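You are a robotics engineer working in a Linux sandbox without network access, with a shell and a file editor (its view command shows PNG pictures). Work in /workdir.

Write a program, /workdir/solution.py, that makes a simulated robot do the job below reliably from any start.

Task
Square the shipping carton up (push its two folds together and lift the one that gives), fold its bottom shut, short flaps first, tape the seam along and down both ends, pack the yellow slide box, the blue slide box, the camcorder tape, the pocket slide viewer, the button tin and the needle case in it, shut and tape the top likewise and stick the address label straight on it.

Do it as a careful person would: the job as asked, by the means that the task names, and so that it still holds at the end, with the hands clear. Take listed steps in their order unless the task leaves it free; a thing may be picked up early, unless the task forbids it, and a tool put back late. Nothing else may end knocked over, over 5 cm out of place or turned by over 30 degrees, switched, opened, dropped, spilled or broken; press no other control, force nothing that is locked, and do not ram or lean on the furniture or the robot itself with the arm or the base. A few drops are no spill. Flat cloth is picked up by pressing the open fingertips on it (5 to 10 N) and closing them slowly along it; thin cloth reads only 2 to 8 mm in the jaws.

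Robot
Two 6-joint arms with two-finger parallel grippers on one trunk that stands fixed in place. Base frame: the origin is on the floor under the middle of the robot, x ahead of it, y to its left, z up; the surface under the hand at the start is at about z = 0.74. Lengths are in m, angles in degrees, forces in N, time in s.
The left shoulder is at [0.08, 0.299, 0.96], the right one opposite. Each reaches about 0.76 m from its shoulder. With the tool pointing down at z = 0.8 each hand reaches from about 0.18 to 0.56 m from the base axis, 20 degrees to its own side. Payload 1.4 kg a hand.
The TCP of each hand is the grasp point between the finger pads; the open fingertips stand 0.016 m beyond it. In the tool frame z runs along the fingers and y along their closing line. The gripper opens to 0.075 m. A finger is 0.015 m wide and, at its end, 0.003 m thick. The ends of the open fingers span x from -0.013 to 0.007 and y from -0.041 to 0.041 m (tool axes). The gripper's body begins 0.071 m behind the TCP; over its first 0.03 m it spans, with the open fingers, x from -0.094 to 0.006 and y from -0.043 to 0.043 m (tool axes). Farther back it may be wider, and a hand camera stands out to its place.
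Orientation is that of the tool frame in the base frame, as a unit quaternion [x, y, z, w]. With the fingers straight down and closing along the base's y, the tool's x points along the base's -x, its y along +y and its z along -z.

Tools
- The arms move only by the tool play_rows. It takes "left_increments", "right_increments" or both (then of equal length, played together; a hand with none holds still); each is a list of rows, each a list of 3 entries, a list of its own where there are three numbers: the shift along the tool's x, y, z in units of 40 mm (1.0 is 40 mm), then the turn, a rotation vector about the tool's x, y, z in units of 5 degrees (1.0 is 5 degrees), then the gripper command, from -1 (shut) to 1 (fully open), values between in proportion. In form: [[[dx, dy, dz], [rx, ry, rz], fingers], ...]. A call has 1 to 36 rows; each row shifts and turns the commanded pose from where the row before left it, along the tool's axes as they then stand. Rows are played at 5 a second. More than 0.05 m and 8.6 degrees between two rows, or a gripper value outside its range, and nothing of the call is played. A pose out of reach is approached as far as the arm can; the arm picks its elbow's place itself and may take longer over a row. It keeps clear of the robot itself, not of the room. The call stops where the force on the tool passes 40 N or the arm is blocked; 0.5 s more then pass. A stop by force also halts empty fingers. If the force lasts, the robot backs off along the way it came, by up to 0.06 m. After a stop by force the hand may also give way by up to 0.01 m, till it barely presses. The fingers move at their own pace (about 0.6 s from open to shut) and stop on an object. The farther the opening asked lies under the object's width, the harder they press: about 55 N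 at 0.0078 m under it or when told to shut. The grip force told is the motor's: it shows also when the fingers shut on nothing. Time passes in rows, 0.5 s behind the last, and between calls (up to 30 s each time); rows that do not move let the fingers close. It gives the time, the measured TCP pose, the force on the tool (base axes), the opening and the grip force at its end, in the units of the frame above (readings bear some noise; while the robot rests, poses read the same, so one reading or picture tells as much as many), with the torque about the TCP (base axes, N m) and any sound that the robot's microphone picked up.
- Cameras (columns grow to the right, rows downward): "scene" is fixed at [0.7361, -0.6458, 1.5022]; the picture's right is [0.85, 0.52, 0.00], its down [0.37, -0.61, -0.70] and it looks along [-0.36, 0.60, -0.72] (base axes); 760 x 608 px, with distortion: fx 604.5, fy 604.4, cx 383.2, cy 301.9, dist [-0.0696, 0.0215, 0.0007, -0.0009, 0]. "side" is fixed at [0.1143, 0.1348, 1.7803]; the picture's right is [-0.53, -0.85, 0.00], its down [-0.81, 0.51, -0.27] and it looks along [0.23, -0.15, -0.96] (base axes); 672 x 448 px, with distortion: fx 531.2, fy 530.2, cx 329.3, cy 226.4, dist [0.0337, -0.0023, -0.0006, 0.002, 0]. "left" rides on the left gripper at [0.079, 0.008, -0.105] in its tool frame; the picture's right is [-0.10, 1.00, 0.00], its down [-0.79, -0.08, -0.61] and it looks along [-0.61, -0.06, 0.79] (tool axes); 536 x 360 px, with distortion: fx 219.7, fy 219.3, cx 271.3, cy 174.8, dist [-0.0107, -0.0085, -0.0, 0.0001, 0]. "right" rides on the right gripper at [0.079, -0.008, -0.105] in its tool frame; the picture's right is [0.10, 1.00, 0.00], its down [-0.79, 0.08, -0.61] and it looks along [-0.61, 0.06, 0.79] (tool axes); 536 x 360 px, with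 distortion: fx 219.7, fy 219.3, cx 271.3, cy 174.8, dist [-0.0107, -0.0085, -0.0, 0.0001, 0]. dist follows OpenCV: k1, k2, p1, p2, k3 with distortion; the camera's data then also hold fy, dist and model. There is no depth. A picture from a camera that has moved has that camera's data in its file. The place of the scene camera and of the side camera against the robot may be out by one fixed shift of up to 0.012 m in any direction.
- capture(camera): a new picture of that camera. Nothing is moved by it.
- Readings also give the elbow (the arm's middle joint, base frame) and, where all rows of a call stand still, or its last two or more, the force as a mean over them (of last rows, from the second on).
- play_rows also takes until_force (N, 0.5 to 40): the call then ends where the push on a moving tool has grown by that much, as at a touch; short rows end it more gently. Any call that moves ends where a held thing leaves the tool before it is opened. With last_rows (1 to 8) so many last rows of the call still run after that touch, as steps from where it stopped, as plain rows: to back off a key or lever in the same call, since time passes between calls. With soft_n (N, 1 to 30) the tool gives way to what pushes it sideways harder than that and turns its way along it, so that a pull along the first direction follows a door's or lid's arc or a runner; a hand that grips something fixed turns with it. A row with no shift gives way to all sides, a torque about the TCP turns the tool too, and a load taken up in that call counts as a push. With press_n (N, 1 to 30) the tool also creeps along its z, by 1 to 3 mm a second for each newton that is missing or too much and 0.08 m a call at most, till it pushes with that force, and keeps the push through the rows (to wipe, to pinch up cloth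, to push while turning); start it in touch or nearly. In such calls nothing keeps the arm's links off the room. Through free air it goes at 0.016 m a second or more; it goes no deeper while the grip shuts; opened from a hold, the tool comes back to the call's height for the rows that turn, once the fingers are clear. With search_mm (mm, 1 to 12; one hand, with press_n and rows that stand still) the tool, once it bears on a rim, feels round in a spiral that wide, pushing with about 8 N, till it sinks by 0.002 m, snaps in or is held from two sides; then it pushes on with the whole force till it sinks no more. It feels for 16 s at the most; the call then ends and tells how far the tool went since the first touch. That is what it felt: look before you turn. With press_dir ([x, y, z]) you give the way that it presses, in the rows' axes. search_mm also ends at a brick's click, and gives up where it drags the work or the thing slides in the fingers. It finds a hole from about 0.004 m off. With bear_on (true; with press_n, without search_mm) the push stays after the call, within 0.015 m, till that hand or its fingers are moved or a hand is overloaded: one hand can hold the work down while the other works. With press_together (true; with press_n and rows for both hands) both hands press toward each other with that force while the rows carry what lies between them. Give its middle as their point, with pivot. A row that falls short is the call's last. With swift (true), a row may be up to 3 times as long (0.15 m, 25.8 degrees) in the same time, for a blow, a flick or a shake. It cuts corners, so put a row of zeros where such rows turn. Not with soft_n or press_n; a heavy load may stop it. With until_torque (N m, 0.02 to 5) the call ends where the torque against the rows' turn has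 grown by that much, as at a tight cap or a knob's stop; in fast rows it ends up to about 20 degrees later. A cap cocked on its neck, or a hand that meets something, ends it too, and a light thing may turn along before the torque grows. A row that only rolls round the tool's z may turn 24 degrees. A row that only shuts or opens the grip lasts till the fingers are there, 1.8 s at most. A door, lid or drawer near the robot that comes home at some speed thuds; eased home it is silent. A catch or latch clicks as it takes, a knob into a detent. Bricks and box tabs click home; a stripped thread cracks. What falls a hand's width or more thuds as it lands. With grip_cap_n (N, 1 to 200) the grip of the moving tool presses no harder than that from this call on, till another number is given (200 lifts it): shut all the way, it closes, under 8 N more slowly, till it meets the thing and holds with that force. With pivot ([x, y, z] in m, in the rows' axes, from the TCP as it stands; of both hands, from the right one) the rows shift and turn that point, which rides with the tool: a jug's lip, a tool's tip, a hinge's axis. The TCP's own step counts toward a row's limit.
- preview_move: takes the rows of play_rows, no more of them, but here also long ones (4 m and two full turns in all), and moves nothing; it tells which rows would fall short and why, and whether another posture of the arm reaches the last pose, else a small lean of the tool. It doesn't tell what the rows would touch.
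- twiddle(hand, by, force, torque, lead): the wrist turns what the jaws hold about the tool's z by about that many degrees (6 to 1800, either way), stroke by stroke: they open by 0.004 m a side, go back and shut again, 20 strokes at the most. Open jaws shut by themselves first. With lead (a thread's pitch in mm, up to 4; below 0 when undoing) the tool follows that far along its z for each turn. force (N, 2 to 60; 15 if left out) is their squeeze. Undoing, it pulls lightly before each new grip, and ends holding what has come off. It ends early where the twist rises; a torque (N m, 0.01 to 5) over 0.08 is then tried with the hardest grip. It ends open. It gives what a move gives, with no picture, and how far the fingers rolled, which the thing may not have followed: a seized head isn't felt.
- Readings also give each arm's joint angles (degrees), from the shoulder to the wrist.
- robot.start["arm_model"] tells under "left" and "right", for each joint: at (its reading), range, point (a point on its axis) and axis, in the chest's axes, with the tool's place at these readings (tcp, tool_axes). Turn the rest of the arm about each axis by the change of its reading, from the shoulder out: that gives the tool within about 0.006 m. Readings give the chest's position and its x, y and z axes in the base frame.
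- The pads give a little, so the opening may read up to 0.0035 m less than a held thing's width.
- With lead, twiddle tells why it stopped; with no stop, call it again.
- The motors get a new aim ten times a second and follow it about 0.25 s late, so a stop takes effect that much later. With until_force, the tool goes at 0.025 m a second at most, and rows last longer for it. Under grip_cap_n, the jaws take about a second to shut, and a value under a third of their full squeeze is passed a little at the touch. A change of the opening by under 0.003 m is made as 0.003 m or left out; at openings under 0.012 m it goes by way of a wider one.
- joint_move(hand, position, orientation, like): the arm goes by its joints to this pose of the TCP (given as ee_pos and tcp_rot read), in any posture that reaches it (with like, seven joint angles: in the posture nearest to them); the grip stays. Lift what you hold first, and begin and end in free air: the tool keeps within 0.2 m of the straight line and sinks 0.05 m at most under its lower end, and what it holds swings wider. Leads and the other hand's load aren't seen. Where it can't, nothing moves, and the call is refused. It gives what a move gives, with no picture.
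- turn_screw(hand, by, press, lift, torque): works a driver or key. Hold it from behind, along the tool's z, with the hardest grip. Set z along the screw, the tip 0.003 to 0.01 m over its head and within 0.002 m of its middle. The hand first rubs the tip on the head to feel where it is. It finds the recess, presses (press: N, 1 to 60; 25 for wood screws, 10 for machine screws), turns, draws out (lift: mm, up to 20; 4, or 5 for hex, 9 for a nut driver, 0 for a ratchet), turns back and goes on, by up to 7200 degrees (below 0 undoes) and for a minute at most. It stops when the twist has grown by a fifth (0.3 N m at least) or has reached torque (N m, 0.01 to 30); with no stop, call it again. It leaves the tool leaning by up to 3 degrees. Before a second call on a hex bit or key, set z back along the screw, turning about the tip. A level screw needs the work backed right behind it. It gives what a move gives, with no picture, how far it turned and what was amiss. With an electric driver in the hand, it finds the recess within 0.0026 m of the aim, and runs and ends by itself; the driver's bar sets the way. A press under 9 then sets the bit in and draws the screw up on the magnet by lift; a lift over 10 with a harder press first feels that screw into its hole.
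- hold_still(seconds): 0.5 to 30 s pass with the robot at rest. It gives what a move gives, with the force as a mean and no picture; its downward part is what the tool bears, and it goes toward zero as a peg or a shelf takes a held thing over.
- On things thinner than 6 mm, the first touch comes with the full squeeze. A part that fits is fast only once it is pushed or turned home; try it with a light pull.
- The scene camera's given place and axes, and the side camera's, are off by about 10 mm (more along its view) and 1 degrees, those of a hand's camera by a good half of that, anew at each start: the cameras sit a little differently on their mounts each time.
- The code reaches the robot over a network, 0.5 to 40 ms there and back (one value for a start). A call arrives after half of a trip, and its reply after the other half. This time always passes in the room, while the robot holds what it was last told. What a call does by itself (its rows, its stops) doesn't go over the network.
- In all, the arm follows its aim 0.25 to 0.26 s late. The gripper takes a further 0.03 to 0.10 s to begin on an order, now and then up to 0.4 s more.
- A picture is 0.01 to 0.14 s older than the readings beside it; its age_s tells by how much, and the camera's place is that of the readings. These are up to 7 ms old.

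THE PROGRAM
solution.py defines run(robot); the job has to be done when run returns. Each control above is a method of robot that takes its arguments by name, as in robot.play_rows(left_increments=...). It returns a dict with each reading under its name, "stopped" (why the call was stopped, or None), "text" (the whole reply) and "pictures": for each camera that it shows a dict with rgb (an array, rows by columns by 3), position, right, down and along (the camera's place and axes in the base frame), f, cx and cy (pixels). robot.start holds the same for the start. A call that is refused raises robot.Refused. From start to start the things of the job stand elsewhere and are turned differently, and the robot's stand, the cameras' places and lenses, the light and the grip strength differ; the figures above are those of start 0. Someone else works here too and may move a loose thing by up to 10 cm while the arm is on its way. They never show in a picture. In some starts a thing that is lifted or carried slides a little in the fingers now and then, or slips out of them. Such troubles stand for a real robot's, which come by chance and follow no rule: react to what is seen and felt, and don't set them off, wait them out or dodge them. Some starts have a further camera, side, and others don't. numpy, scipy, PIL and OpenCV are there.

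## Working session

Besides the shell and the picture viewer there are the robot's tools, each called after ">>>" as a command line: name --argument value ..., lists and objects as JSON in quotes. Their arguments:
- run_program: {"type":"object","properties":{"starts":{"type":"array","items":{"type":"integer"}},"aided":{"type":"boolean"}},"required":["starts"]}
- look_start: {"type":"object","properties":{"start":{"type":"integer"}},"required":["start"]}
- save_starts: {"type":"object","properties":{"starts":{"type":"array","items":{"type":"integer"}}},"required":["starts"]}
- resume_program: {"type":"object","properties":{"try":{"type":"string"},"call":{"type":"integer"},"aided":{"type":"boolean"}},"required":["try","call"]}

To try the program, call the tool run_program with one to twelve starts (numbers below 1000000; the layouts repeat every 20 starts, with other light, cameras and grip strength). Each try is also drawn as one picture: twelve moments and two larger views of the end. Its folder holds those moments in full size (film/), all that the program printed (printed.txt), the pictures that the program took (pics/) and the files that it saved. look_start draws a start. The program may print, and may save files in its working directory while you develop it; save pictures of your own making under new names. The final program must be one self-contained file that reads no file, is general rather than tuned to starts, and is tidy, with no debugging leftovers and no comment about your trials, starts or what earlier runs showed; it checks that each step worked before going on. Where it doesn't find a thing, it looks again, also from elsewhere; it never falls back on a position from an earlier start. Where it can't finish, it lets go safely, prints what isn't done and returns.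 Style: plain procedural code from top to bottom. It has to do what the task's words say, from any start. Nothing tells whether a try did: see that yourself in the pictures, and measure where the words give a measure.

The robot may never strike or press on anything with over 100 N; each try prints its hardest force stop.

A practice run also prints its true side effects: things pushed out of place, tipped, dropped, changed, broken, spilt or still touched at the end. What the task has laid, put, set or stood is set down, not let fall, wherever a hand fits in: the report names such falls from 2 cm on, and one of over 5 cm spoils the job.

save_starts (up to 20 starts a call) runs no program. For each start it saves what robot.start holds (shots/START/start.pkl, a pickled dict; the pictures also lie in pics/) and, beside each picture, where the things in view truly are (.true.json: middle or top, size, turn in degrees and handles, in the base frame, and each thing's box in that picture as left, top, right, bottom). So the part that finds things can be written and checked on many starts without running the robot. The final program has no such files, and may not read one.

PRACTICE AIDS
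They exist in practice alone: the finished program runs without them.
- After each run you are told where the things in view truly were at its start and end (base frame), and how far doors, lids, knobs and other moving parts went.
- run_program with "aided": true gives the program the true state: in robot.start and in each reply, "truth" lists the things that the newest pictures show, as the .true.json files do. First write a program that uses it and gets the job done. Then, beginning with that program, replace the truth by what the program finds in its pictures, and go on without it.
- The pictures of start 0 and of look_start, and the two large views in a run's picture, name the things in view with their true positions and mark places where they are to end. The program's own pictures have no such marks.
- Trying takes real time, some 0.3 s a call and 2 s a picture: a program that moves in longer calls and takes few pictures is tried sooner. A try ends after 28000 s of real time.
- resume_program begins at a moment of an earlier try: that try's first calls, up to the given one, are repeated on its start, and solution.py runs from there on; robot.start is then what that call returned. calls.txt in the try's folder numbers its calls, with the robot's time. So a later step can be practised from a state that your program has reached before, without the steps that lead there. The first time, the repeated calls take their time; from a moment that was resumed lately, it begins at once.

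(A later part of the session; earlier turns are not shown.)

```bash
cd /workdir && cat src/arm.py && cat exp/j1.py && cat tools/mk.py
```

```text
# ---------------------------------------------------------------- moving the arms

MASSES = (0.12, 1.3, 0.85, 0.46, 0.37, 0.7)
FLEX = vec(0.05, 0.068, 0.02, 0.21, 0.18, 0.2)
PLAY = vec(0, 0.2, 0.17, 0.13, 0.12, 0)
DRAG = vec(0.57, 0.065, 0.04, 0.03, 0.14, 0.11)
FRICTION = vec(0.25, 0.6, 0.7, 0.55, 0.4, 0.4)
STIFFNESS = vec(80, 80, 80, 10, 10, 10)
OPEN, SHUT = 1.0, -1.0
S = {}


class Failed(Exception):
    pass


def require(fact, trouble):
    if not fact:
        raise Failed(trouble)


def reading(reply, hand):
    return BASE @ frame(reply[hand + '_ee_pos'], Rot.from_quat(reply[hand + '_tcp_rot']).as_matrix())


def begin(robot):
    S.update(robot=robot, reply=robot.start, mount={}, things={}, solids={}, carried={}, adrift=set())
    S['command'] = {h: reading(robot.start, h) for h in HANDS}
    S['goal'] = {h: reading(robot.start, h) for h in HANDS}
    S['grip'] = {h: OPEN for h in HANDS}
    S['push'] = {h: np.zeros(3) for h in HANDS}
    S['contact'] = {h: vec(0, 0, 0.016) for h in HANDS}
    S['load'] = {h: (np.zeros(3), np.zeros(3)) for h in HANDS}
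    for key in ('offset', 'lead', 'way'):
        S[key] = {h: np.zeros(6) for h in HANDS}


def droop(hand, q):
    """How far the links give under their own weight, unseen by the motors."""
    T, P, A = chain(hand, q)
    middles = np.array([P[1], (P[1] + P[2]) / 2, (P[2] + P[3]) / 2, P[3] * 0.25 + P[4] * 0.75,
                        P[4] + 0.035 * T[:3, 2], P[4] + 0.08 * T[:3, 2]])
    arms = np.array([np.array(MASSES[j:]) @ (middles[j:] - P[j]) for j in range(6)])
    torque = (np.cross(arms, -9.81 * Z) * A).sum(1)
    return FLEX * torque + PLAY * np.tanh(torque / 0.1)


def link_angles(hand):
    """The joint angles behind the gears, but for the encoders' offsets."""
    q = (joints_of(S['reply'], hand) + joints_for(hand, reading(S['reply'], hand))) / 2
    if abs(q - joints_of(S['reply'], hand)).max() > 0.3:
        q = joints_of(S['reply'], hand)
    behind = q - joints_for(hand, S['command'][hand])
    trail = np.clip(behind, -1.5 * FRICTION, 1.5 * FRICTION)
    return q + droop(hand, q) + DRAG * trail + FLEX * STIFFNESS * np.radians(behind - trail)


def pose(hand):
    return forward(hand, link_angles(hand) + S['offset'][hand])


def width(hand):
    return S['reply'][hand + '_width']


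def opening(metres):
    return float(np.clip(metres / 0.0375 - 1, -1, 1))


def between(A, B, share):
    return frame(A[:3, 3] + share * (B[:3, 3] - A[:3, 3]), A[:3, :3] @ turn(rotvec(A[:3, :3].T @ B[:3, :3]), share))


def distance(A, B):
    return np.linalg.norm(A[:3, 3] - B[:3, 3]), np.linalg.norm(rotvec(A[:3, :3].T @ B[:3, :3]))


def play(steps, **options):
    """Send steps of commanded poses and grips as rows, and carry on past those that fall short."""
    hands = list(steps[0])
    while steps:
        rows, last = [], {h: (S['command'][h], None) for h in hands}
        for step in steps:
            far, angle = np.max([distance(last[h][0], step[h][0]) for h in hands], 0)
            parts = int(max(far / 0.049, angle / 8.5)) + 1
            rows += [{h: (between(last[h][0], step[h][0], (k + 1) / parts), step[h][1]) for h in hands} for k in range(parts)]
            last = step
        increments = {h + '_increments': [] for h in hands}
        for h in hands:
            for A, (B, grip) in zip([S['command'][h]] + [row[h][0] for row in rows], [row[h] for row in rows[:36]]):
                by = inverse(A) @ B
                increments[h + '_increments'].append([(by[:3, 3] / 0.04).tolist(), (rotvec(by[:3, :3]) / 5).tolist(), grip])
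        S['reply'] = S['robot'].play_rows(**increments, **options)
        short = re.search(r'(left|right) hand out of reach\D*(\d+).*?short by ([\d.]+) m', S['reply']['text'])
        played, stopped = int(short[2]) if short else 36, S['reply']['stopped']
        steps = rows[played:]
        for h in hands:
            S['command'][h], S['grip'][h] = rows[:played][-1][h]
            if stopped:
                anchor(h)
        if stopped:
            return stopped
        if short:
            hand, by = short[1], float(short[3])
            S['command'][hand] = shifted(S['command'][hand], by * unit((reading(S['reply'], hand) - S['command'][hand])[:3, 3]))
            S['adrift'].add(hand)
            require(by < 0.06, f'the {hand} arm is at the end of its reach')
    return None


def anchor(hand):
    """Note that the robot has made the measured pose its commanded one."""
    S['command'][hand], S['lead'][hand], S['way'][hand] = reading(S['reply'], hand), np.zeros(6), np.zeros(6)
    S['goal'][hand], S['push'][hand] = pose(hand), np.zeros(3)
    S['adrift'].discard(hand)


def regain(hand):
    """After a row that fell short, the commanded pose is only roughly known until a joint move sets it."""
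    now = S['reply']
    try:
        S['reply'] = S['robot'].joint_move(hand=hand, position=now[hand + '_ee_pos'], orientation=now[hand + '_tcp_rot'],
                                           like=now[hand + '_joint angles'])
    except S['robot'].Refused:
        return
    anchor(hand)


def give(hand, q, force, at):
    """The degrees by which the joints' aims must lead for the hand to push with the force at a point of the tool."""
    T, P, A = chain(hand, q)
    return (np.cross(apply(T, at) - P, force) * A).sum(1) * (np.degrees(1 / STIFFNESS) + FLEX)


def move(paths, speed=0.2, spin=36.0, grip=None, push=None, wait=0, least=1, **options):
    """Take the hands together through their lists of true poses."""
    paths = {h: [p] if isinstance(p, np.ndarray) and p.ndim == 2 else list(p) for h, p in paths.items()}
    legs = max(len(p) for p in paths.values())
    paths = {h: [S['goal'][h]] + p + p[-1:] * (legs - len(p)) for h, p in paths.items()}
    steps, last = [], {h: joints_for(h, S['goal'][h]) for h in paths}
    push = {h: np.asarray((push or {}).get(h, np.zeros(3)), float) for h in paths}
    for leg in range(legs):
        far, angle = np.max([distance(p[leg], p[leg + 1]) for p in paths.values()], 0)
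        count = int(max(least, np.ceil(5 * far / speed - 0.05), np.ceil(5 * angle / spin - 0.05)))
        for i in range(count):
            steps.append({})
            for h, p in paths.items():
                q = joints_for(h, between(p[leg], p[leg + 1], (i + 1) / count))
                if np.any(q < LIMITS[:, 0] - 8) or np.any(q > LIMITS[:, 1] + 8) or q[2] < -76:
                    raise Failed(f'the {h} arm cannot reach a pose on its way (joints {q.round()})')
                S['way'][h] = np.clip(S['way'][h] + (q - last[h]) / 0.4, -1, 1)
                force = S['push'][h] + (push[h] - S['push'][h]) * (leg + (i + 1) / count) / legs
                motor = (q - S['offset'][h] - droop(h, q) + S['lead'][h] + FRICTION * S['way'][h]
                         + give(h, q, force, S['contact'][h]) + give(h, q, *S['load'][h]))
                last[h], motor = q, np.clip(motor, LIMITS[:, 0] + 0.5, LIMITS[:, 1] - 0.5)
                steps[-1][h] = forward(h, motor), (grip or {}).get(h, S['grip'][h])
    for h, p in paths.items():
        S['goal'][h], S['push'][h] = p[-1], push[h]
    stopped = play(steps + steps[-1:] * wait, **options)
    if stopped and 'left the tool' in stopped and not S['carried']:
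        return move({h: p[-1] for h, p in paths.items()}, speed, spin, grip, push, wait, least, **options)
    return stopped


def settle(hands, within=0.0015, tries=5):
    """Take out what the soft joints fall short of the goal."""
    for _ in range(tries):
        short = {h: S['goal'][h][:3, 3] - pose(h)[:3, 3] for h in hands}
        off = [h for h in hands if np.any(abs(short[h]) > within)]
        if not off:
            return
        for h in off:
            beyond = shifted(S['goal'][h], np.clip(short[h], -0.008, 0.008))
            S['lead'][h] = S['lead'][h] + joints_for(h, beyond) - joints_for(h, S['goal'][h])
        move({h: S['goal'][h] for h in off})


def force_for(hand, lead):
    """The force at the hand's point of contact that comes of the joints' aims leading by these degrees."""
    T, P, A = chain(hand, joints_for(hand, pose(hand)))
    unit_leads = np.cross(A, apply(T, S['contact'][hand]) - P) * (np.degrees(1 / STIFFNESS) + FLEX)[:, None]
    return np.linalg.lstsq(unit_leads / FRICTION[:, None], lead / FRICTION, rcond=None)[0]


def pushing(hand):
    """The force with which the hand pushes, by how far its joints trail their aims."""
    q = joints_for(hand, reading(S['reply'], hand))
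    return force_for(hand, joints_for(hand, S['command'][hand]) - q - give(hand, q, *S['load'][hand]))


def track(paths, most=16.0, **options):
    """Take the hands pose by pose against a resistance, each time making up for what they fell short."""
    paths = {h: [p] if isinstance(p, np.ndarray) and p.ndim == 2 else list(p) for h, p in paths.items()}
    for k in range(max(len(p) for p in paths.values())):
        stopped = move({h: p[min(k, len(p) - 1)] for h, p in paths.items()}, **options)
        if stopped:
            return stopped
        for h in paths:
            pressed = S['push'][h] / (np.linalg.norm(S['push'][h]) + 1e-9)
            beyond = apply(pose(h), S['contact'][h]) - apply(S['goal'][h], S['contact'][h])
            wanted = shifted(S['goal'][h], pressed * max(pressed @ beyond, -0.012))
            lead = S['lead'][h] + 0.9 * (joints_for(h, wanted) - joints_for(h, pose(h)))
            S['lead'][h] = lead * min(1, most / (np.linalg.norm(force_for(h, lead)) + 1e-9))
    return None


def go(hand, path, grip=None, exact=False, **options):
    stopped = move({hand: path}, grip=None if grip is None else {hand: grip}, **options)
    if exact and not stopped:
        settle([hand])
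    return stopped


def fingers(hand, grip, **options):
    return play([{hand: (S['command'][hand], grip)}] * 2, **options)


def relax(hand):
    S['lead'][hand] = np.zeros(6)


def shifted(T, *by):
    return frame(T[:3, 3] + np.ravel(by), T[:3, :3])


def tip(point, R, at=(0, 0, 0.016)):
    """The pose that has the fingertips, or another spot of the tool, at the point."""
    return frame(np.asarray(point) - R @ at, R)


def swing(goals, grip=None, **options):
    """Go through free air by the joints' shortest way."""
    paths = {}
    for h, T in goals.items():
        a, b = joints_for(h, S['goal'][h]), joints_for(h, T)
        paths[h] = a, b
    count = int(max(abs(b - a).max() for a, b in paths.values()) / 14) + 1
    return move({h: [forward(h, q) for q in np.linspace(a, b, count + 1)[1:]] for h, (a, b) in paths.items()},
                grip=grip, **options)


# ---------------------------------------------------------------- keeping clear

PARK = {h: frame([0.27, 0.30 * SIDE[h], 1.07], aim(0, 25)) for h in HANDS}
STAND = [(frame([0, 0, 0.77]), (0.165, 0.42, 0.075)), (frame([0, 0, 1.1]), (0.035, 0.035, 0.4)),
         (frame([0.5, 0, 0.649]), (0.5, 1, 0.1))]


def balls(hand, q, gap):
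    """Middles and radii of balls that stand for the arm, its hand with the jaws so far apart, and its load."""
    T, P, A = chain(hand, q)
    tool = [(x, s * (gap / 2 + y), z, r) for x, y, z, r in (
        (0, 0, 0.011, 0.005), (-0.004, 0.002, -0.004, 0.008), (-0.008, 0.004, -0.022, 0.012),
        (-0.006, 0.012, -0.052, 0.015), (-0.03, 0.008, -0.045, 0.014), (-0.056, 0.012, -0.06, 0.015)) for s in (-1, 1)]
    tool += [(x, y, -0.086, 0.019) for x in (-0.01, -0.044, -0.078) for y in (-0.03, 0, 0.03)]
    tool += [(0.079, 0.008 * SIDE[hand], -0.11, 0.021), (0.045, 0, -0.12, 0.01), (0.015, 0, -0.13, 0.01),
             (-0.044, 0, -0.125, 0.033), *S['carried'].get(hand, ())]
    tool = np.array(tool)
    elbow, wrist, middle, up = P[..., 2, :], P[..., 3, :], P[..., 4, :], A[..., 4, :]
    arm = np.stack([*np.linspace(elbow, wrist, 7), *np.linspace(P[..., 1, :], elbow, 6)[1:-1], middle, middle + 0.06 * up,
                    (wrist + middle) / 2 + 0.035 * up], -2)
    tips = tool[:, :3] @ np.swapaxes(T[..., :3, :3], -1, -2) + T[..., None, :3, 3]
    return np.concatenate([tips, arm], -2), np.r_[tool[:, 3], np.full(14, 0.038)]


def apart(first, second):
    (a, ra), (b, rb) = first, second
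    squares = (a * a).sum(-1)[..., None] + (b * b).sum(-1)[..., None, :] - 2 * a @ np.swapaxes(b, -1, -2)
    return (np.sqrt(abs(squares)) - ra[:, None] - rb).min((-1, -2))


def room(spheres, solids, skip=0):
    """How far the balls, but for the first few, are from the boxes (frame, half sizes)."""
    least = np.ones(spheres[0].shape[:-2])
    for T, half in solids:
        out = abs((spheres[0] - T[:3, 3]) @ T[:3, :3]) - half
        gaps = np.linalg.norm(np.maximum(out, 0), axis=-1) + np.minimum(out.max(-1), 0) - spheres[1]
        least = np.minimum(least, gaps[..., skip:].min(-1))
    return least


def route(hand, goal, gap):
    """Poses that lead to the goal by the joints, as high and far round as it takes to keep clear."""
    mate = HANDS[hand == 'left']
    other = balls(mate, joints_for(mate, S['goal'][mate]), width(mate))
    a, b = joints_for(hand, S['goal'][hand]), joints_for(hand, goal)

    def raised(q, by):
        return np.clip(q + by * vec(0, -0.7, -0.3, 0.6, 0, 0), LIMITS[:, 0] + 4, LIMITS[:, 1] - 4) if by else q

    def cost(p, q):
        far = abs((q - p) * vec(1, 1, 1, 0.6, 0.5, 0.3)).max()
        swept = balls(hand, np.linspace(p, q, int(far / 2) + 2), gap)
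        free = np.minimum(apart(swept, other), room(swept, STAND + list(S['solids'].values())))
        return far * (1 + np.mean((np.maximum(0.03 - free, 0) / 0.01) ** 3)) + 2

    nodes = [a, b] + [raised(q, by) for q in (a, b, (a + b) / 2) for by in (8, 20, 36)] + [joints_for(hand, PARK[hand])]
    routes, done = {0: (0.0, [0])}, set()
    while 1 not in done:
        i = min(routes.keys() - done, key=routes.get)
        done.add(i)
        for j in set(range(len(nodes))) - done if i != 1 else ():
            routes[j] = min(routes.get(j, (np.inf, [])), (routes[i][0] + cost(nodes[i], nodes[j]), routes[i][1] + [j]))
    stops = [nodes[i] for i in routes[1][1]]
    return [forward(hand, k) for p, q in zip(stops, stops[1:]) for k in np.linspace(p, q, int(abs(q - p).max() / 14) + 2)[1:]]


def travel(hand, goal, grip=None):
    """Go through free air; where something is met on the way, rise and go on from there."""
    if hand in S['adrift']:
        regain(hand)
    relax(hand)
    for _ in range(3):
        gap = max(width(hand), 0 if grip is None else (grip + 1) * 0.0375)
        stopped = go(hand, route(hand, goal, gap), grip, speed=0.22, spin=40)
        if not stopped or 'left the tool' in stopped:
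            return
        go(hand, shifted(S['goal'][hand], 0, 0, 0.025), speed=0.08)
    raise Failed(f'something is in the way of the {hand} arm')


def shortage(share):
    return 3 * np.maximum(1 - share, 0) ** 2


def merit(hand, paths, solids, gap=0.0):
    """What each of many paths (path, step, 4, 4) is worth by the reach and the room that it leaves."""
    swept = balls(hand, joints_for(hand, paths), gap)
    free = np.minimum(room(swept, solids), room(swept, STAND, 6)).min(1)
    return -shortage(margin(hand, paths).min(1) / 12) - shortage((free + 0.004) / 0.012)
def s_cal():
    pics=survey(); print(calibrate(pics)); t=time.process_time()
    S['flat']=flat=find_all(pics); cx,cy=flat[:2,3]; S['turned']=0; print('cpu',time.process_time()-t)
    S['gun home']=S['things']['tape gun']
    S['far']=max(-0.1,cy-0.265)
    S['bay']=np.interp(cy,[-0.11,0,0.16,0.3],[-0.1,-0.065,-0.065,0.075]); y=S['bay']-0.315
    S['gun aside']=placed(0.255,y,0.778,angle_of(y+0.255,0.2)+98)
def s_clear(): clear_bench(S['flat'])
def s_tube(): square_up(S['flat'])
def s_stood():
    stand_up(placed(0.35,max(S['bay'],S['gun home'][1,3]+0.24),ON_FLAPS,-62))
def s_aside():
    shift_gun(S['gun aside']); find_carton({},'left','right')
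def s_shorts(): fold_shorts(placed(0.34,S['bay'],ON_FLAPS,-62))
def s_started(): start_long(placed(0.44,S['far'],ON_FLAPS,-46))
def s_folded(): fold_long()
def s_taped(): tape_seam()
def s_lying(): turn_over(); S['turned']=1; S['skew']=0; find_carton({},'left','right')
def s_upright(): stand_up(placed(0.325,S['bay'],ON_BOTTOM,-58)); find_carton({},'left')
def s_packed(): pack()
def s_shorts2(): find_carton({},'left'); fold_shorts(placed(0.37,S['bay'],ON_BOTTOM,-62))
def s_started2(): start_long(placed(0.44,S['far'],ON_BOTTOM,-52))
def s_folded2(): fold_long()
def s_taped2(): tape_seam()
def s_shoved():
    y=S['gun home'][1,3]+0.22
    if S['carton'][1,3]<y-0.01: shove(y)
def s_label(): stick_label()
def s_home(): travel('left',PARK['left']); shift_gun(S['gun home']); travel('right',PARK['right'])
def run(robot):
    st=start(robot); names=[n[2:] for n in globals() if n.startswith('s_')]
    try:
        for n in names[names.index(st)+1 if st else 0:names.index(LAST)+1]:
            globals()['s_'+n](); check(n)
    except Failed as e:
        import traceback; say('FAILED',n,e); print(traceback.format_exc()); note('failed','scene','left','right')
# LAST=stage mk.py driver [run:ck[=stage] ...]
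import sys,pickle,base64,zlib,os,glob
parts=['kin','arm','see','model','find','job','dbg','aid']
s=''.join(open(f'src/{p}.py').read() for p in parts)
s+=f"LAST={os.environ.get('LAST')!r}\n"; states=[]
for a in sys.argv[2:]:
    r,ck=a.split(':'); ck,_,stage=ck.partition('='); d=(glob.glob(f'runs/{r}')+glob.glob(f'runs/{r}*'))[0]
    st,n=pickle.load(open(f'{d}/ck_{ck}.pkl','rb')); st['reply']={k:v for k,v in st['reply'].items() if k!='pictures'}
    states.append((st,n,stage or ck)); print('resume',d,n)
s+=f"STATE={base64.b64encode(zlib.compress(pickle.dumps(states))) if states else None!r}\n"+open(sys.argv[1]).read()
open('solution.py','w').write(s); compile(s,'solution.py','exec')
```

```bash
cd /workdir && cat src/find.py src/model.py src/dbg.py src/aid.py
```

```text
# ---------------------------------------------------------------- fitting shapes to pictures

def clear_of(picture, spheres):
    """Mask of the pixels that the balls leave free."""
    rows, columns = picture['rgb'].shape[:2]
    pixels = np.stack(np.meshgrid(np.arange(2, columns, 4), np.arange(2, rows, 4)), -1)
    rays = bearings(picture, pixels) @ picture['T'][:3, :3].T
    free = np.ones(len(rays), bool)
    for middles, radii in spheres:
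        to = middles - picture['T'][:3, 3]
        beyond = (to * to).sum(1) - radii ** 2
        free &= (rays @ to[beyond > 0].T < np.sqrt(beyond[beyond > 0])).all(1)
    free = cv2.erode(free.reshape(pixels.shape[:2]).astype(np.uint8), np.ones((3, 3), np.uint8))
    return cv2.resize(free, (columns, rows), interpolation=cv2.INTER_NEAREST)


def tones(rgb):
    """Lightness and two hues, in which shade and colour cast are mere shifts."""
    return np.log(np.asarray(rgb, np.float32) + 20) @ np.float32([[0.33, 1.5, 0], [0.34, -1.5, 1.5], [0.33, 0, -1.5]])


def prepared(picture):
    """The picture with its tones and with the mask of what the arms leave free."""
    picture = dict(picture, T=camera_place(picture, S['offset'], S['mount']))
    arms = [balls(h, picture['joints'][h] + S['offset'][h], picture['gaps'][h]) for h in HANDS]
    return dict(picture, tones=cv2.GaussianBlur(tones(picture['rgb']), (0, 0), 0.7), clear=clear_of(picture, arms))


def views(*hands):
    return [prepared(look(camera)) for camera in ('scene', *hands)]


def hidden(faces, eye, points):
    behind, rays = np.zeros(len(points), bool), points - eye
    for face in faces:
        sides = np.roll(face, -1, 0) - face
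        normal = unit(np.cross(sides[0], sides[1]))
        share = (face[0] - eye) @ normal / (rays @ normal + 1e-12)
        inward = np.cross(normal, sides) / np.linalg.norm(sides, axis=1, keepdims=True)
        within = (eye + share[:, None] * rays) @ inward.T - (face * inward).sum(1)
        behind |= (within > 0).all(1) & (share > 0) & ((1 - share) * np.linalg.norm(rays, axis=1) > 0.004)
    return behind


def ticks(faces):
    """Matrices that make of the faces' corners the two ends of short pieces of their sides."""
    sizes = [len(face) for face in faces]
    corners, first = np.vstack(faces), np.eye(sum(sizes))
    second = first[np.concatenate([np.roll(np.arange(end - n, end), -1) for n, end in zip(sizes, np.cumsum(sizes))])]
    lines = [np.linspace(a, b, int(np.linalg.norm((b - a) @ corners) / 0.018) + 2) for a, b in zip(first, second)]
    return np.vstack([line[:-1] for line in lines]), np.vstack([line[1:] for line in lines])


def edges_beside(picture, a, b, reach):
    """How well the picture shows an edge at 61 steps across each piece from a to b, and the steps in pixels."""
    u, v = project(picture, a), project(picture, b)
    scale = picture['f'] / apply(inverse(picture['T']), a)[:, 2:]
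    step = (v - u)[:, ::-1] * [1, -1] / np.linalg.norm(v - u, axis=1, keepdims=True) * scale * reach / 30
    pixels = np.linspace(u, v, 8, axis=1)[:, 1:-1, None] + np.arange(-32, 33)[:, None] * step[:, None, None]
    across = cv2.remap(picture['tones'], pixels.reshape(-1, 65, 2).astype(np.float32), None, cv2.INTER_CUBIC,
                       borderMode=cv2.BORDER_REPLICATE).reshape(-1, 6, 65, 3).mean(1)
    slope = np.linalg.norm(across[:, 2:] - across[:, :-2], axis=2) / (2 * scale * reach / 30)
    crest = (slope[:, 1:-1] > slope[:, 2:]) & (slope[:, 1:-1] >= slope[:, :-2])
    return crest * (slope ** 2 / (slope ** 2 + 0.04 ** 2))[:, 1:-1], step


def fit(shape, spread, pictures, reaches=(0.03, 0.012, 0.006), guess=0):
    """The changes, of about the given spread, by which the shape's faces lie best on the pictures' edges."""
    spread, x, chance = np.array(spread, float), np.zeros(len(spread)), np.random.default_rng(0)
    first, second = ticks(shape(guess + x))
    for reach in reaches:
        faces = shape(guess + x * spread)
        a, b = first @ np.vstack(faces), second @ np.vstack(faces)
        middles = (a + b) / 2
        moved = (first + second) / 2 @ [np.vstack(shape(guess + (x + 0.01 * e) * spread)) for e in np.eye(len(x))]
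        tables, slopes, weights = [], [], []
        for p in pictures:
            seen = np.all([sample(p, end[None], p['clear'])[0] for end in (a, b)], 0)
            seen &= ~hidden(faces, p['T'][:3, 3], middles) & (np.linalg.norm(project(p, a) - project(p, b), axis=1) > 2)
            if seen.any():
                table, step = edges_beside(p, a[seen], b[seen], reach)
                shifts = project(p, moved[:, seen]) - project(p, middles[seen])
                tables.append(table)
                slopes.append(100 * (shifts * step).sum(2) / (step * step).sum(1))
                weights.append(np.minimum(1, 0.25 / np.linalg.norm(middles[seen] - p['T'][:3, 3], axis=1)))
        if not tables:
            return guess + x * spread, 0.0
        table, slopes, weights = np.vstack(tables), np.hstack(slopes), np.concatenate(weights)
        near = np.exp(-0.5 * ((np.arange(-40, 41)[:, None] - np.arange(-30, 31)) / (2 + 0.018 / reach)) ** 2)
        table = (table[:, None] * near).max(2) * weights[:, None] / (weights.sum() + 3)
        best = x[None]
        for size in np.geomspace(1.3, 0.08, 12) * reach / reaches[0]:
            steps = chance.normal(0, size, (500, len(x))) * (chance.random((500, len(x))) < 0.5)
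            tried = np.vstack([best, best[chance.integers(len(best), size=500)] + steps])
            support = table[np.arange(len(table)), np.clip((tried - x) @ slopes + 40.5, 0, 80).astype(int)].sum(1)
            order = np.argsort(0.002 * (tried ** 2).sum(1) - support)[:25]
            best = tried[order]
        x = best[0]
    return guess + x * spread, support[order[0]]


def seek(shape, spread, pictures, shifts):
    """The best fit from among many first guesses of the place."""
    rough = [fit(shape, spread, pictures, (0.03,), np.r_[shift[:2], np.zeros(len(spread) - 2)]) for shift in shifts]
    rough.sort(key=lambda found: -found[1])
    return max((fit(shape, spread, pictures, guess=by) for by, _ in rough[:4]), key=lambda found: found[1])


def nudged(T, by):
    """The frame shifted by three lengths and turned about the vertical."""
    return frame(T[:3, 3] + by[:3], turn(Z, by[3]) @ T[:3, :3])


def rigid(faces, T):
    return lambda by: [apply(nudged(T, by), face) for face in faces]


def spot(name, pictures, area):
    """Where in the area the thing's colours fit best, as seen from above, and how well."""
    faces, colours = zip(*LOOKS[name])
    plan = grid(*area, LEVELS[name] + faces[0][0, 2], 0.003)
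    seen, total = 0, 1e-9
    for p in pictures:
        rays = p['T'][:3, 3] - plan
        weight = sample(p, plan, p['clear']) * (rays[..., 2] ** 4 * p['f'] / np.linalg.norm(rays, axis=2) ** 5) ** 2
        seen, total = seen + weight[..., None] * (sample(p, plan, p['tones']) - S['wood'][p['name']]), total + weight
    seen = (seen / total[..., None]).astype(np.float32)
    others = [solid for other, solid in S['solids'].items() if other != name]
    vacant = room((grid(*area, BOARD + 0.008, 0.003)[..., None, :], np.zeros(1)), others) > 0
    half, found = int(np.linalg.norm(np.vstack(faces)[:, :2], axis=1).max() / 0.003) + 3, []
    for yaw in range(-180, 180, 10):
        paint = np.full((8 * half + 4, 8 * half + 4, 3), WOOD, np.uint8)
        for face, colour in zip(faces, colours):
            cv2.fillConvexPoly(paint, (4 * half + 2 - (face @ turn(Z, yaw).T)[:, 1::-1] / 0.00075).astype(np.int32), colour)
        pattern = tones(cv2.resize(paint, None, fx=0.25, fy=0.25, interpolation=cv2.INTER_AREA)) - tones(WOOD)
        cover = cv2.dilate((abs(pattern).max(2) > 0.01).astype(np.float32), np.ones((3, 3)))
        alike = sum(cv2.filter2D(seen[..., k], -1, pattern[..., k]) for k in range(3))
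        alike *= 2 * vacant / (cv2.filter2D((seen * seen).sum(2), -1, cover) + (pattern * pattern).sum())
        found.append((alike.max(), *plan.reshape(-1, 3)[alike.argmax(), :2], LEVELS[name], yaw))
    return placed(*max(found)[1:]), max(found)[0]


# ---------------------------------------------------------------- finding the things

BENCH = (0.1, 0.68, -0.82, 0.72)
ROUND_ABOUT = grid(-0.1, 0.09, -0.1, 0.09, 0, 0.045).reshape(-1, 3)


def set_thing(name, T):
    S['things'][name] = T
    S['solids'][name] = T @ BULK[name][0], BULK[name][1]


def locate(name, pictures, area=BENCH):
    """Note where the pictures show the thing, and tell whether they do."""
    T, score = spot(name, pictures, area)
    by, support = fit(rigid([face for face, _ in LOOKS[name]], T), (0.004, 0.004, 0.002, 6), pictures, (0.012, 0.006))
    saw(name, pictures, nudged(T, by), score, support)  #D
    found = score > 0.5 and score + support > 1.1
    if found:
        set_thing(name, nudged(T, by))
    return found


def find(name, hand):
    """Look for the thing round its last place; failing that, all over the bench and from elsewhere."""
    x, y = S['things'][name][:2, 3]
    return locate(name, views(hand), (x - 0.22, x + 0.22, y - 0.22, y + 0.22)) or locate(name, look_round(hand))


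def look_round(hand, spots=((0.25, 0.3, 0), (0.4, 0.24, 4))):
    """Pictures from above the hand's side of the bench."""
    pictures = []
    for x, y, lean in spots:
        travel(hand, frame([x, S['middle'] - 0.08 * (hand == 'right') + y * SIDE[hand], 0.99], aim(0, lean)))
        pictures.append(look(hand))
    travel(hand, PARK[hand])
    return [prepared(p) for p in pictures + [look('scene')]]


def find_all(pictures):
    """Find the things, beginning with the survey's pictures, and give the flat carton's frame."""
    pictures, wood = [prepared(p) for p in pictures if p['name'] != 'side'], grid(0.17, 0.55, -0.45, 0.35, BOARD, 0.01)
    S['wood'] = {name: np.median(np.vstack([sample(p, wood, p['tones'])[sample(p, wood, p['clear']) > 0]
                                            for p in pictures if p['name'] == name]), 0) for name in ('scene', *HANDS)}
    shape, spread = rigid(flat_faces(), np.eye(4)), (0.015, 0.015, 0.004, 2)
    by, _ = seek(shape, spread, pictures[::4], grid(0.28, 0.35, -0.2, 0.3, 0, 0.035).reshape(-1, 3))
    by, support = fit(shape, spread, pictures, (0.012, 0.006), by)
    saw('flat', pictures[-1:], placed(*by), support)  #D
    require(support > 0.22, 'the flat carton is nowhere to be seen')
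    S['middle'] = by[1]
    S['solids']['wall'] = frame([0.3, by[1] + 0.65, 1]), (1, 0.1, 1)
    closer = {hand: [p for p in pictures if p['name'] == hand] + look_round(hand) for hand in HANDS}
    for name in LOOKS:
        hand = 'left' if name in GOODS else 'right'
        require(locate(name, closer[hand]) or locate(name, look_round(hand, ((0.3, 0.1, 10), (0.33, 0.36, 5)))),
                f'the {name} is nowhere to be seen')
    M = levelling()
    shift_frame(M)
    for name, T in S['things'].items():
        set_thing(name, placed(*apply(M, T[:3, 3]), heading(T)))
    return placed(*apply(M, [*by[:2], BOARD])[:2], 0, by[3])


def levelling():
    """The small move that brings the things, as seen, to the heights that they have on a level bench."""
    pivot = vec(0.35, S['middle'], BOARD)
    x, y, z = np.array([T[:3, 3] - [*pivot[:2], LEVELS[name]] for name, T in S['things'].items()]).T
    c = least_squares(lambda c: np.r_[(c[0] + c[1] * x + c[2] * y - z) / 0.001, c[1:] / 0.02], np.zeros(3), loss='soft_l1').x
    print('level', c[0], np.degrees(c[1:]), (z - c[0] - c[1] * x - c[2] * y) * 1000)  #D
    return frame(pivot, turn([-c[2], c[1], 0], np.degrees(1))) @ frame(-pivot - c[0] * Z)


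def find_flat(flat):
    """The frame of the carton that lies flat or a little open; its skew is noted."""
    pictures = views(*HANDS)

    def shape(by):
        lift = np.sin(np.radians(abs(by[4]))) * Z + (1 - np.cos(np.radians(by[4]))) * Y
        return [apply(nudged(flat, by), face + np.outer(np.minimum(LONG - face[:, 1], 2 * WIDE), lift))
                for face in flat_faces()]

    spread = (0.012, 0.012, 0.002, 3, 5)
    by, support = max((fit(shape, spread, pictures, guess=vec(0, 0, 0, 0, a)) for a in (1, 16)), key=lambda f: f[1])
    if support < 0.25:
        by, support = max((by, support), seek(shape, spread, pictures, ROUND_ABOUT), key=lambda f: f[1])
    S['skew'] = abs(by[4]) - 88
    seen_flat(pictures, shape(by), by, support)  #D
    return nudged(flat, by[:4] * [1, 1, 0, 1])


def set_carton(C, reach=HIGH + FLAP):
    S['carton'] = C
    S['solids']['carton'] = (C @ frame([0, 0, (reach - HIGH - FLAP) / 2]), (LONG, WIDE, (reach + HIGH + FLAP) / 2))


def find_carton(folds, *hands, doubt=4, pictures=None):
    """Note the carton's place and skew, and give its flaps' folds; those that are expected are passed in."""
    C, pictures, upper = S['carton'], pictures or views(*hands), vec(*[folds.get(name, 0) for name in HINGES])
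    spread = [0.015, 0.015, 0.002, 7, 0.3 if S['turned'] else doubt, *np.where((upper > 5) & (upper < 85), 10, 3)]

    def shape(by):
        return [apply(nudged(C, by), face) for face in carton_faces(S['skew'] + by[4], upper + by[5:], 90 * S['turned'])]

    by, support = fit(shape, spread, pictures)
    if support < 0.38:
        far, better = seek(shape, spread, pictures, ROUND_ABOUT)
        print('    seek', by, support, far, better)  #D
        by = far if better > support + 0.06 else by
    S['skew'] += by[4]
    set_carton(nudged(C, by[:4] * [1, 1, 0, 1]), HIGH + FLAP * np.cos(np.radians(upper.min())))
    seen_carton(pictures, C, by, upper, support)  #D
    return dict(zip(HINGES, upper + by[5:]))


def find_gun_in_hand():
    """The hand's hold on the gun, which may have slid and swung between the pads."""
    del S['carried']['right']
    H, faces = pose('right'), [face for face, _ in LOOKS['tape gun']]

    def slid(by):
        return frame(by[:3], turn([0, by[3], by[4]], 1)) @ inverse(S['gun hold'])

    pictures = [prepared(look('right'))]
    by, support = fit(lambda by: [apply(H @ slid(by), face) for face in faces], (0.005, 0.001, 0.004, 4, 1), pictures)
    seen_gun(pictures, H @ slid(by), by, support)  #D
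    return inverse(slid(by))


def untaped(pictures):
    """The places along the seam and down both ends, unrolled, where no picture shows tape."""
    bare = []
    told = []  #D
    for s in (-0.153, -0.13, *np.linspace(-0.1, 0.1, 11), 0.13, 0.153):
        down = max(abs(s) - 0.112, 0)
        points = apply(S['carton'], [(np.clip(s, -0.112, 0.112), y, 0.05 - down) for y in (-0.011, 0.011, -0.048, 0.048)])
        normal, redder = S['carton'][:3, :3] @ (np.sign(s) * X if down else Z), 0
        for p in pictures:
            if unit(p['T'][:3, 3] - points[0]) @ normal > 0.2 and sample(p, points[None], p['clear']).all():
                hue = sample(p, points[None], p['tones'])[0] @ (0, 0.5, 0.85)
                redder = max(redder, hue[:2].min() - hue[2:].mean())
        if redder < 0.15:
            bare.append(s)
        told.append(redder)  #D
    keep('tape', pictures, [apply(S['carton'], f) for f in carton_faces(S['skew'], [90] * 4, 90 * S['turned'])]); print(NSNAP[0] - 1, 'TAPE', (100 * np.array(told)).round().astype(int))  #D
    return bare


# ---------------------------------------------------------------- the things of the job

BOARD = 0.749
TIP = vec(0, 0, 0.016)

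# The carton's frame is in its middle, with x along the seam and z toward the flaps in hand.
LONG, WIDE, HIGH, FLAP = 0.11, 0.075, 0.048, 0.075
HINGES = {'left': frame([-LONG, 0, 0.044], turn(Z, -90)), 'right': frame([LONG, 0, 0.044], turn(Z, 90)),
          'front': frame([0, -WIDE, HIGH]), 'back': frame([0, WIDE, HIGH], turn(Z, 180))}
FOLDED = dict.fromkeys(HINGES, 90)
ON_FLAPS, ON_SIDE, ON_BOTTOM = BOARD + 0.124, BOARD + 0.077, BOARD + 0.05
LYING = np.array([-Y, Z, -X]).T

# The gun's frame has x from the handle to the nose and z out of its upper side.
ROLLER = vec(0.141, -0.050, 0)
TURNING_GRIP = frame([-0.045, -0.0176, 0], aim(0, 0))
TAPING_GRIP = frame([-0.041, -0.0176, 0], aim(0, 6, 180))
GUN_BALLS = np.array([(x, -0.0176, 0, 0.02) for x in (-0.138, -0.105, -0.075)]
                     + [(0.038, 0.01, 0, 0.053), (0.12, -0.035, 0, 0.032)])

# Sizes of the goods in the order of packing, each with its place: row, the hand's lean, and what it is laid on.
GOODS = {'pocket slide viewer': ((0.056, 0.060, 0.034), 1, 36, None),
         'button tin': ((0.054, 0.054, 0.026), -1, 36, None),
         'yellow slide box': ((0.075, 0.054, 0.030), 1, 8, None),
         'blue slide box': ((0.075, 0.054, 0.030), -1, 8, None),
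         'camcorder tape': ((0.075, 0.053, 0.018), 0.6, 8, 'yellow slide box'),
         'needle case': ((0.080, 0.030, 0.020), -1, 8, 'blue slide box')}


def crease(name, skew):
    """Frame of a flap's crease when the short walls are off square by the skew, the front wall staying put."""
    T = HINGES[name]
    aside = (turn(Z, skew) @ Y - Y) * (T[1, 3] + WIDE)
    return frame(T[:3, 3] + aside, turn(Z, skew * (name in HANDS)) @ T[:3, :3])


def flap(name, angle=0):
    """Frame of a flap folded in by the angle: x along its crease, y out of its inner face."""
    return S['carton'] @ crease(name, S['skew']) @ frame([0, 0, 0], turn(X, -angle))


def heading(T):
    return angle_of(T[1, 0], T[0, 0])


def placed(x, y, z, yaw):
    return frame([x, y, z], turn(Z, yaw))


def rectangle(x0, x1, y0, y1, z):
    return np.array([[x0, y0, z], [x1, y0, z], [x1, y1, z], [x0, y1, z]])


def carton_faces(skew, upper, lower):
    """Walls and flaps of the carton, with the upper flaps folded in the order of HINGES and the lower ones alike."""
    faces = []
    for name, fold in zip(HINGES, upper):
        T, w = crease(name, skew), WIDE if name in HANDS else LONG
        card = rectangle(0.002 - w, w - 0.002, 0, FLAP, 0.002)
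        faces += [apply(T, rectangle(-w, w, -2 * T[2, 3], 0, 0.002) @ turn(X, -90)),
                  apply(T, card @ turn(X, fold - 90)), apply(T, card @ turn(X, lower - 90)) * [1, 1, -1]]
    return faces


def flat_faces():
    """The upper side of the flat carton, in a frame on the floor under the middle of its lower long wall."""
    faces = [rectangle(*x, *y, 0) for h, y in ((0.044, (-0.038, 0.108)), (HIGH, (-0.258, -0.042)))
             for x in ((h, h + FLAP), (-h - FLAP, -h), (-h, h))]
    return [face + np.outer(BOARD + np.interp(face[:, 1], [-0.04, 0.11], [0.012, 0.007]), Z) for face in faces]


def disc(x, y, z, radius):
    return vec(x, y, z) + turn(Z, np.arange(0, 360, 20)) @ (1.015 * radius * X)


def labelled(size, colour, a, b):
    x, y, z = np.array(size) / 2
    return [(rectangle(-x, x, -y, y, z), colour), (rectangle(-a, a, -b, b, z), PAPER)]


# The upper sides of the things, in the colours that they have beside such wood.
WOOD, PAPER, RED, SLATE = (178, 140, 94), (222, 215, 198), (195, 75, 68), (68, 68, 68)
LOOKS = {'yellow slide box': labelled((0.075, 0.054, 0.030), (235, 195, 65), 0.03, 0.015),
         'blue slide box': labelled((0.075, 0.054, 0.030), (65, 90, 145), 0.03, 0.015),
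         'camcorder tape': labelled((0.075, 0.053, 0.018), SLATE, 0.0305, 0.015),
         'needle case': labelled((0.080, 0.030, 0.020), (72, 118, 72), 0.033, 0.0085),
         'button tin': [(disc(0, 0, 0.013, 0.027), (170, 62, 58)), (disc(0, 0, 0.013, 0.0205), PAPER)],
         'pocket slide viewer': [(rectangle(-0.028, 0.028, -0.03, 0.03, 0.017), PAPER),
                                 (rectangle(-0.021, 0.021, -0.023, 0.008, 0.017), (55, 58, 60)),
                                 (rectangle(-0.026, 0.026, 0.0175, 0.0205, 0.017), SLATE)],
         'tape gun': [(disc(0.038, 0.01, 0.024, 0.053), (205, 135, 65)), (disc(0.038, 0.01, 0.024, 0.0365), RED),
                      (rectangle(-0.153, -0.02, -0.0286, -0.0066, 0.0135), RED), (disc(0.141, -0.05, 0.025, 0.012), SLATE)],
         'address label': [(rectangle(-0.025, 0.083, -0.058, 0.058, 0), (85, 85, 85)),
                           (rectangle(-0.057, 0.057, -0.038, 0.038, 0), (235, 230, 225))]}
LEVELS = {name: BOARD + size[2] / 2 for name, (size, *_) in GOODS.items()} | {'tape gun': 0.778, 'address label': 0.824}
BULK = ({name: (np.eye(4), vec(*size) / 2) for name, (size, *_) in GOODS.items()}
        | {'tape gun': (np.eye(4), (0.154, 0.063, 0.029)), 'address label': (frame([0.013, 0, -0.04]), (0.07, 0.058, 0.04))})

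import pickle,base64,zlib,time
np.set_printoptions(precision=3,suppress=True,linewidth=200)
say=print
def print(*a):
    with open('log.txt','a') as f: say(*a,file=f)
class Counter:
    def __init__(s,robot,n): s.r=robot; s.n=n; s.start=robot.start; s.Refused=robot.Refused; s.truth={}
    def __getattr__(s,k):
        def f(**a):
            out=getattr(s.r,k)(**a); s.n+=1
            if out.get('stopped'): print('  STOP',s.n,out['stopped'][:200])
            for line in out['text'].split('\n'):
                if any(w in line for w in ('sound','short','heard','note')): print('  TXT',s.n,line[:200])
            if k=='capture':
                for t in out.get('truth',[]): s.truth[t['name']]=t
            return out
        return f
def check(name):
    S['base']=BASE; S['nsnap']=NSNAP[0]
    pickle.dump(({k:v for k,v in S.items() if k!='robot'},S['robot'].n),open(f'ck_{name}.pkl','wb'))
    print('CHECK',name,S['robot'].n,'t',S['reply']['t'])
NSNAP=[0]
def snap(name,cams=('scene','side'),say=True):
    S['robot'].truth={}; out=[]
    for c in cams:
        out.append(look(c))
    T=S['robot'].truth
    pickle.dump((out,T,{h:pose(h) for h in HANDS},{k:v for k,v in S['reply'].items() if k not in('pictures','truth')}),open(f'snap_{NSNAP[0]:03d}_{name}.pkl','wb'))
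    if say:
        c=T.get('shipping carton',{})
        print(NSNAP[0],name,c.get('centre'),c.get('yaw'),c.get('tilt'),angles(T))
    S['robot'].truth={}
    NSNAP[0]+=1
    return T
def tell(*hands):
    for h in hands:
        P=pose(h); G=S['goal'][h]
        print('   ',h,P[:3,3],'err',((P[:3,3]-G[:3,3])*1000).round(1),rotvec(P[:3,:3]@G[:3,:3].T).round(1),'F',S['reply'][h+'_ft_force'],'w',width(h))
def start(robot):
    if STATE is None:
        begin(Counter(robot,0)); S['truth0']={t['name']:t for t in robot.start.get('truth',[])}
        return None
    st,n,STAGE=min(pickle.loads(zlib.decompress(base64.b64decode(STATE))),key=lambda s:abs(s[0]['reply']['t']-robot.start['t'])/1000+sum(abs(np.subtract(s[0]['reply'][k],robot.start[k])).sum() for k in('left_ee_pos','right_ee_pos')))
    BASE[:]=st.get('base',np.eye(4)); NSNAP[0]=st.get('nsnap',0)
    begin(robot); S.update(st); S['robot']=Counter(robot,n)
    S.setdefault('push',{h:np.zeros(3) for h in HANDS})
    S.setdefault('load',{h:(np.zeros(3),np.zeros(3)) for h in HANDS})
    return STAGE
def force(h,at=None):
    at=S['contact'][h] if at is None else at
    q=joints_for(h,reading(S['reply'],h)); T,P,A=chain(h,q+S['offset'][h])
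    tau=np.radians(joints_for(h,S['command'][h])-q-give(h,q,*S['load'][h]))*STIFFNESS
    J=np.cross(A,apply(T,at)-P); w=1/(np.radians(FRICTION)*STIFFNESS)
    return np.linalg.lstsq(J*w[:,None],tau*w,rcond=None)[0].round(1)
def tf(*hands):
    print('     ',*[f"{h[0]} {apply(pose(h),S['contact'][h])} e{((apply(pose(h),S['contact'][h])-apply(S['goal'][h],S['contact'][h]))*1000).round().astype(int)} f{force(h)}" for h in hands])
def part(T,n):
    t=T.get('shipping carton '+n); return None if t is None else np.array(t['centre'])
def parts(T):
    print('     ',' '.join(''.join(w[0] for w in n.split()[2:])+str(t['centre']) for n,t in T.items() if 'now' in t))
def model_parts(th,flap):
    c,s=np.cos(np.radians(th)),np.sin(np.radians(th)); out={}
    walls={'front':(vec(-.075*c,-.075*s,0),Y,.048),'back':(vec(.075*c,.075*s,0),-Y,.048),'right':(vec(.11,0,0),vec(-s,c,0),.044),'left':(vec(-.11,0,0),vec(s,-c,0),.044)}
    for n,(p,inw,h) in walls.items():
        out[n+' wall']=p
        for e,sg in(('bottom',1),('top',-1)):
            a=np.radians(flap.get(f'{n} {e} flap',0)); out[f'{n} {e} flap']=p+sg*Z*(h+.0375*np.cos(a))+inw*.0375*np.sin(a)
    return out
def true_carton(T,guess,th=90):
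    obs={n[16:]:np.array(t['centre']) for n,t in T.items() if n.startswith('shipping carton ') and 'now' in t}
    if 'shipping carton' in T: obs['front wall']=np.array(T['shipping carton']['centre'])
    fl={n[16:]:t['now'] for n,t in T.items() if 'now' in t}
    th=fl.get('left wall',fl.get('right wall',180-fl.get('back wall',180-th))); M=model_parts(th,fl)
    def un(x): return frame(guess[:3,3]+x[:3],turn(x[3:],57.3)@guess[:3,:3])
    r=least_squares(lambda x:np.r_[np.ravel([apply(un(x),M[n])-p for n,p in obs.items()]),x*1e-3],np.zeros(6)); C=un(r.x)
    ('    carton',C[:3,3],'x',C[:3,0],'z',C[:3,2],'head %.1f th %.0f res %.4f'%(np.degrees(np.arctan2(C[1,0],C[0,0])),th,abs(r.fun).max()))
    return C,th
def note(name,*cams):
    if cams: snap(name,cams)
    else: print(name)
    print('     ',*[f"{h[0]} {apply(pose(h),S['contact'][h])} e{((apply(pose(h),S['contact'][h])-apply(S['goal'][h],S['contact'][h]))*1000).round().astype(int)} f{force(h).round().astype(int)} w{width(h)*1000:.1f}" for h in HANDS])
def mark(name): check(name+'%d'%S['turned'])
def rolled(step):
    C=S['carton']; print('   roll',np.round(step,3),(apply(inverse(C)@pose('right'),S['contact']['right'])*1000).round(),(C[:3,:3].T@force('right')).round(1))
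def keep(name,pics,faces):
    T=dict(S['robot'].truth); S['robot'].truth={}
    if len(pics)<7:
        pickle.dump(([{k:v for k,v in p.items() if k!='tones'} for p in pics],T,{h:pose(h) for h in HANDS},{k:v for k,v in S['reply'].items() if k not in('pictures','truth')},faces,{k:S.get(k) for k in('carton','skew','turned','wood','gun hold','things')}),open(f'snap_{NSNAP[0]:03d}_{name.split()[-1]}.pkl','wb'))
    NSNAP[0]+=1; return T
def saw(name,pics,G,*scores):
    T=keep(name,pics,[apply(G,f) for f in ([f for f,_ in LOOKS[name]] if name in LOOKS else flat_faces())]) if len(pics)<7 else S['robot'].truth
    t=T.get({'tape gun':'red tape gun','flat':'shipping carton'}.get(name,name))
    print(NSNAP[0]-1,name,G[:3,3],'%.0f'%heading(G),np.round(scores,2),*(('vs truth',((G[:3,3]-t['centre'])*1000).round(),round((heading(G)-t['yaw']+45)%90-45),'tilt',t['tilt']) if t else ()))
def angles(T): return ' '.join(''.join(w[0] for w in n.split()[2:])+'=%d'%t['now'] for n,t in sorted(T.items()) if 'now' in t and abs(t['now'])>1)
def seen_carton(pics,C0,by,upper,support):
    C=S['carton']; T=keep('carton',pics,[apply(shifted(C,0,0,by[2]),f) for f in carton_faces(S['skew'],upper+by[5:],90*S['turned'])]); F=frame([0,0,0],turn(X,180*S['turned'])); tr=''
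    if sum('now' in t for t in T.values())>2:
        mid=C@frame((turn(Z,S['skew'])@Y-Y)*WIDE); B=true_carton(T,mid@F,90+S['skew'])[0]@F
        tr='vs truth %s %.1f tilt %.0f'%(((mid-B)[:3,3]*1000).round(),heading(C)-heading(B),np.linalg.norm(rotvec(B[:3,:3]@C[:3,:3].T)[:2]))
    print(NSNAP[0]-1,'carton',C[:3,3],'%.1f'%heading(C),'by',(by[:3]*1000).round(),'%.1f'%by[3],'th %.0f'%(90+S['skew']),(upper+by[5:]).round(),'s%.2f'%support,tr,angles(T))
def seen_gun(pics,G,by,support):
    saw('tape gun',pics,G,support); print('    slid',(by[:3]*1000).round(),by[3:].round(1))
def seen_flat(pics,faces,by,support):
    T=keep('flat',pics,faces); print(NSNAP[0]-1,'flat by',(by[:3]*1000).round(),by[3:].round(1),'s%.2f'%support,T.get('shipping carton',{}).get('centre'),angles(T))
```

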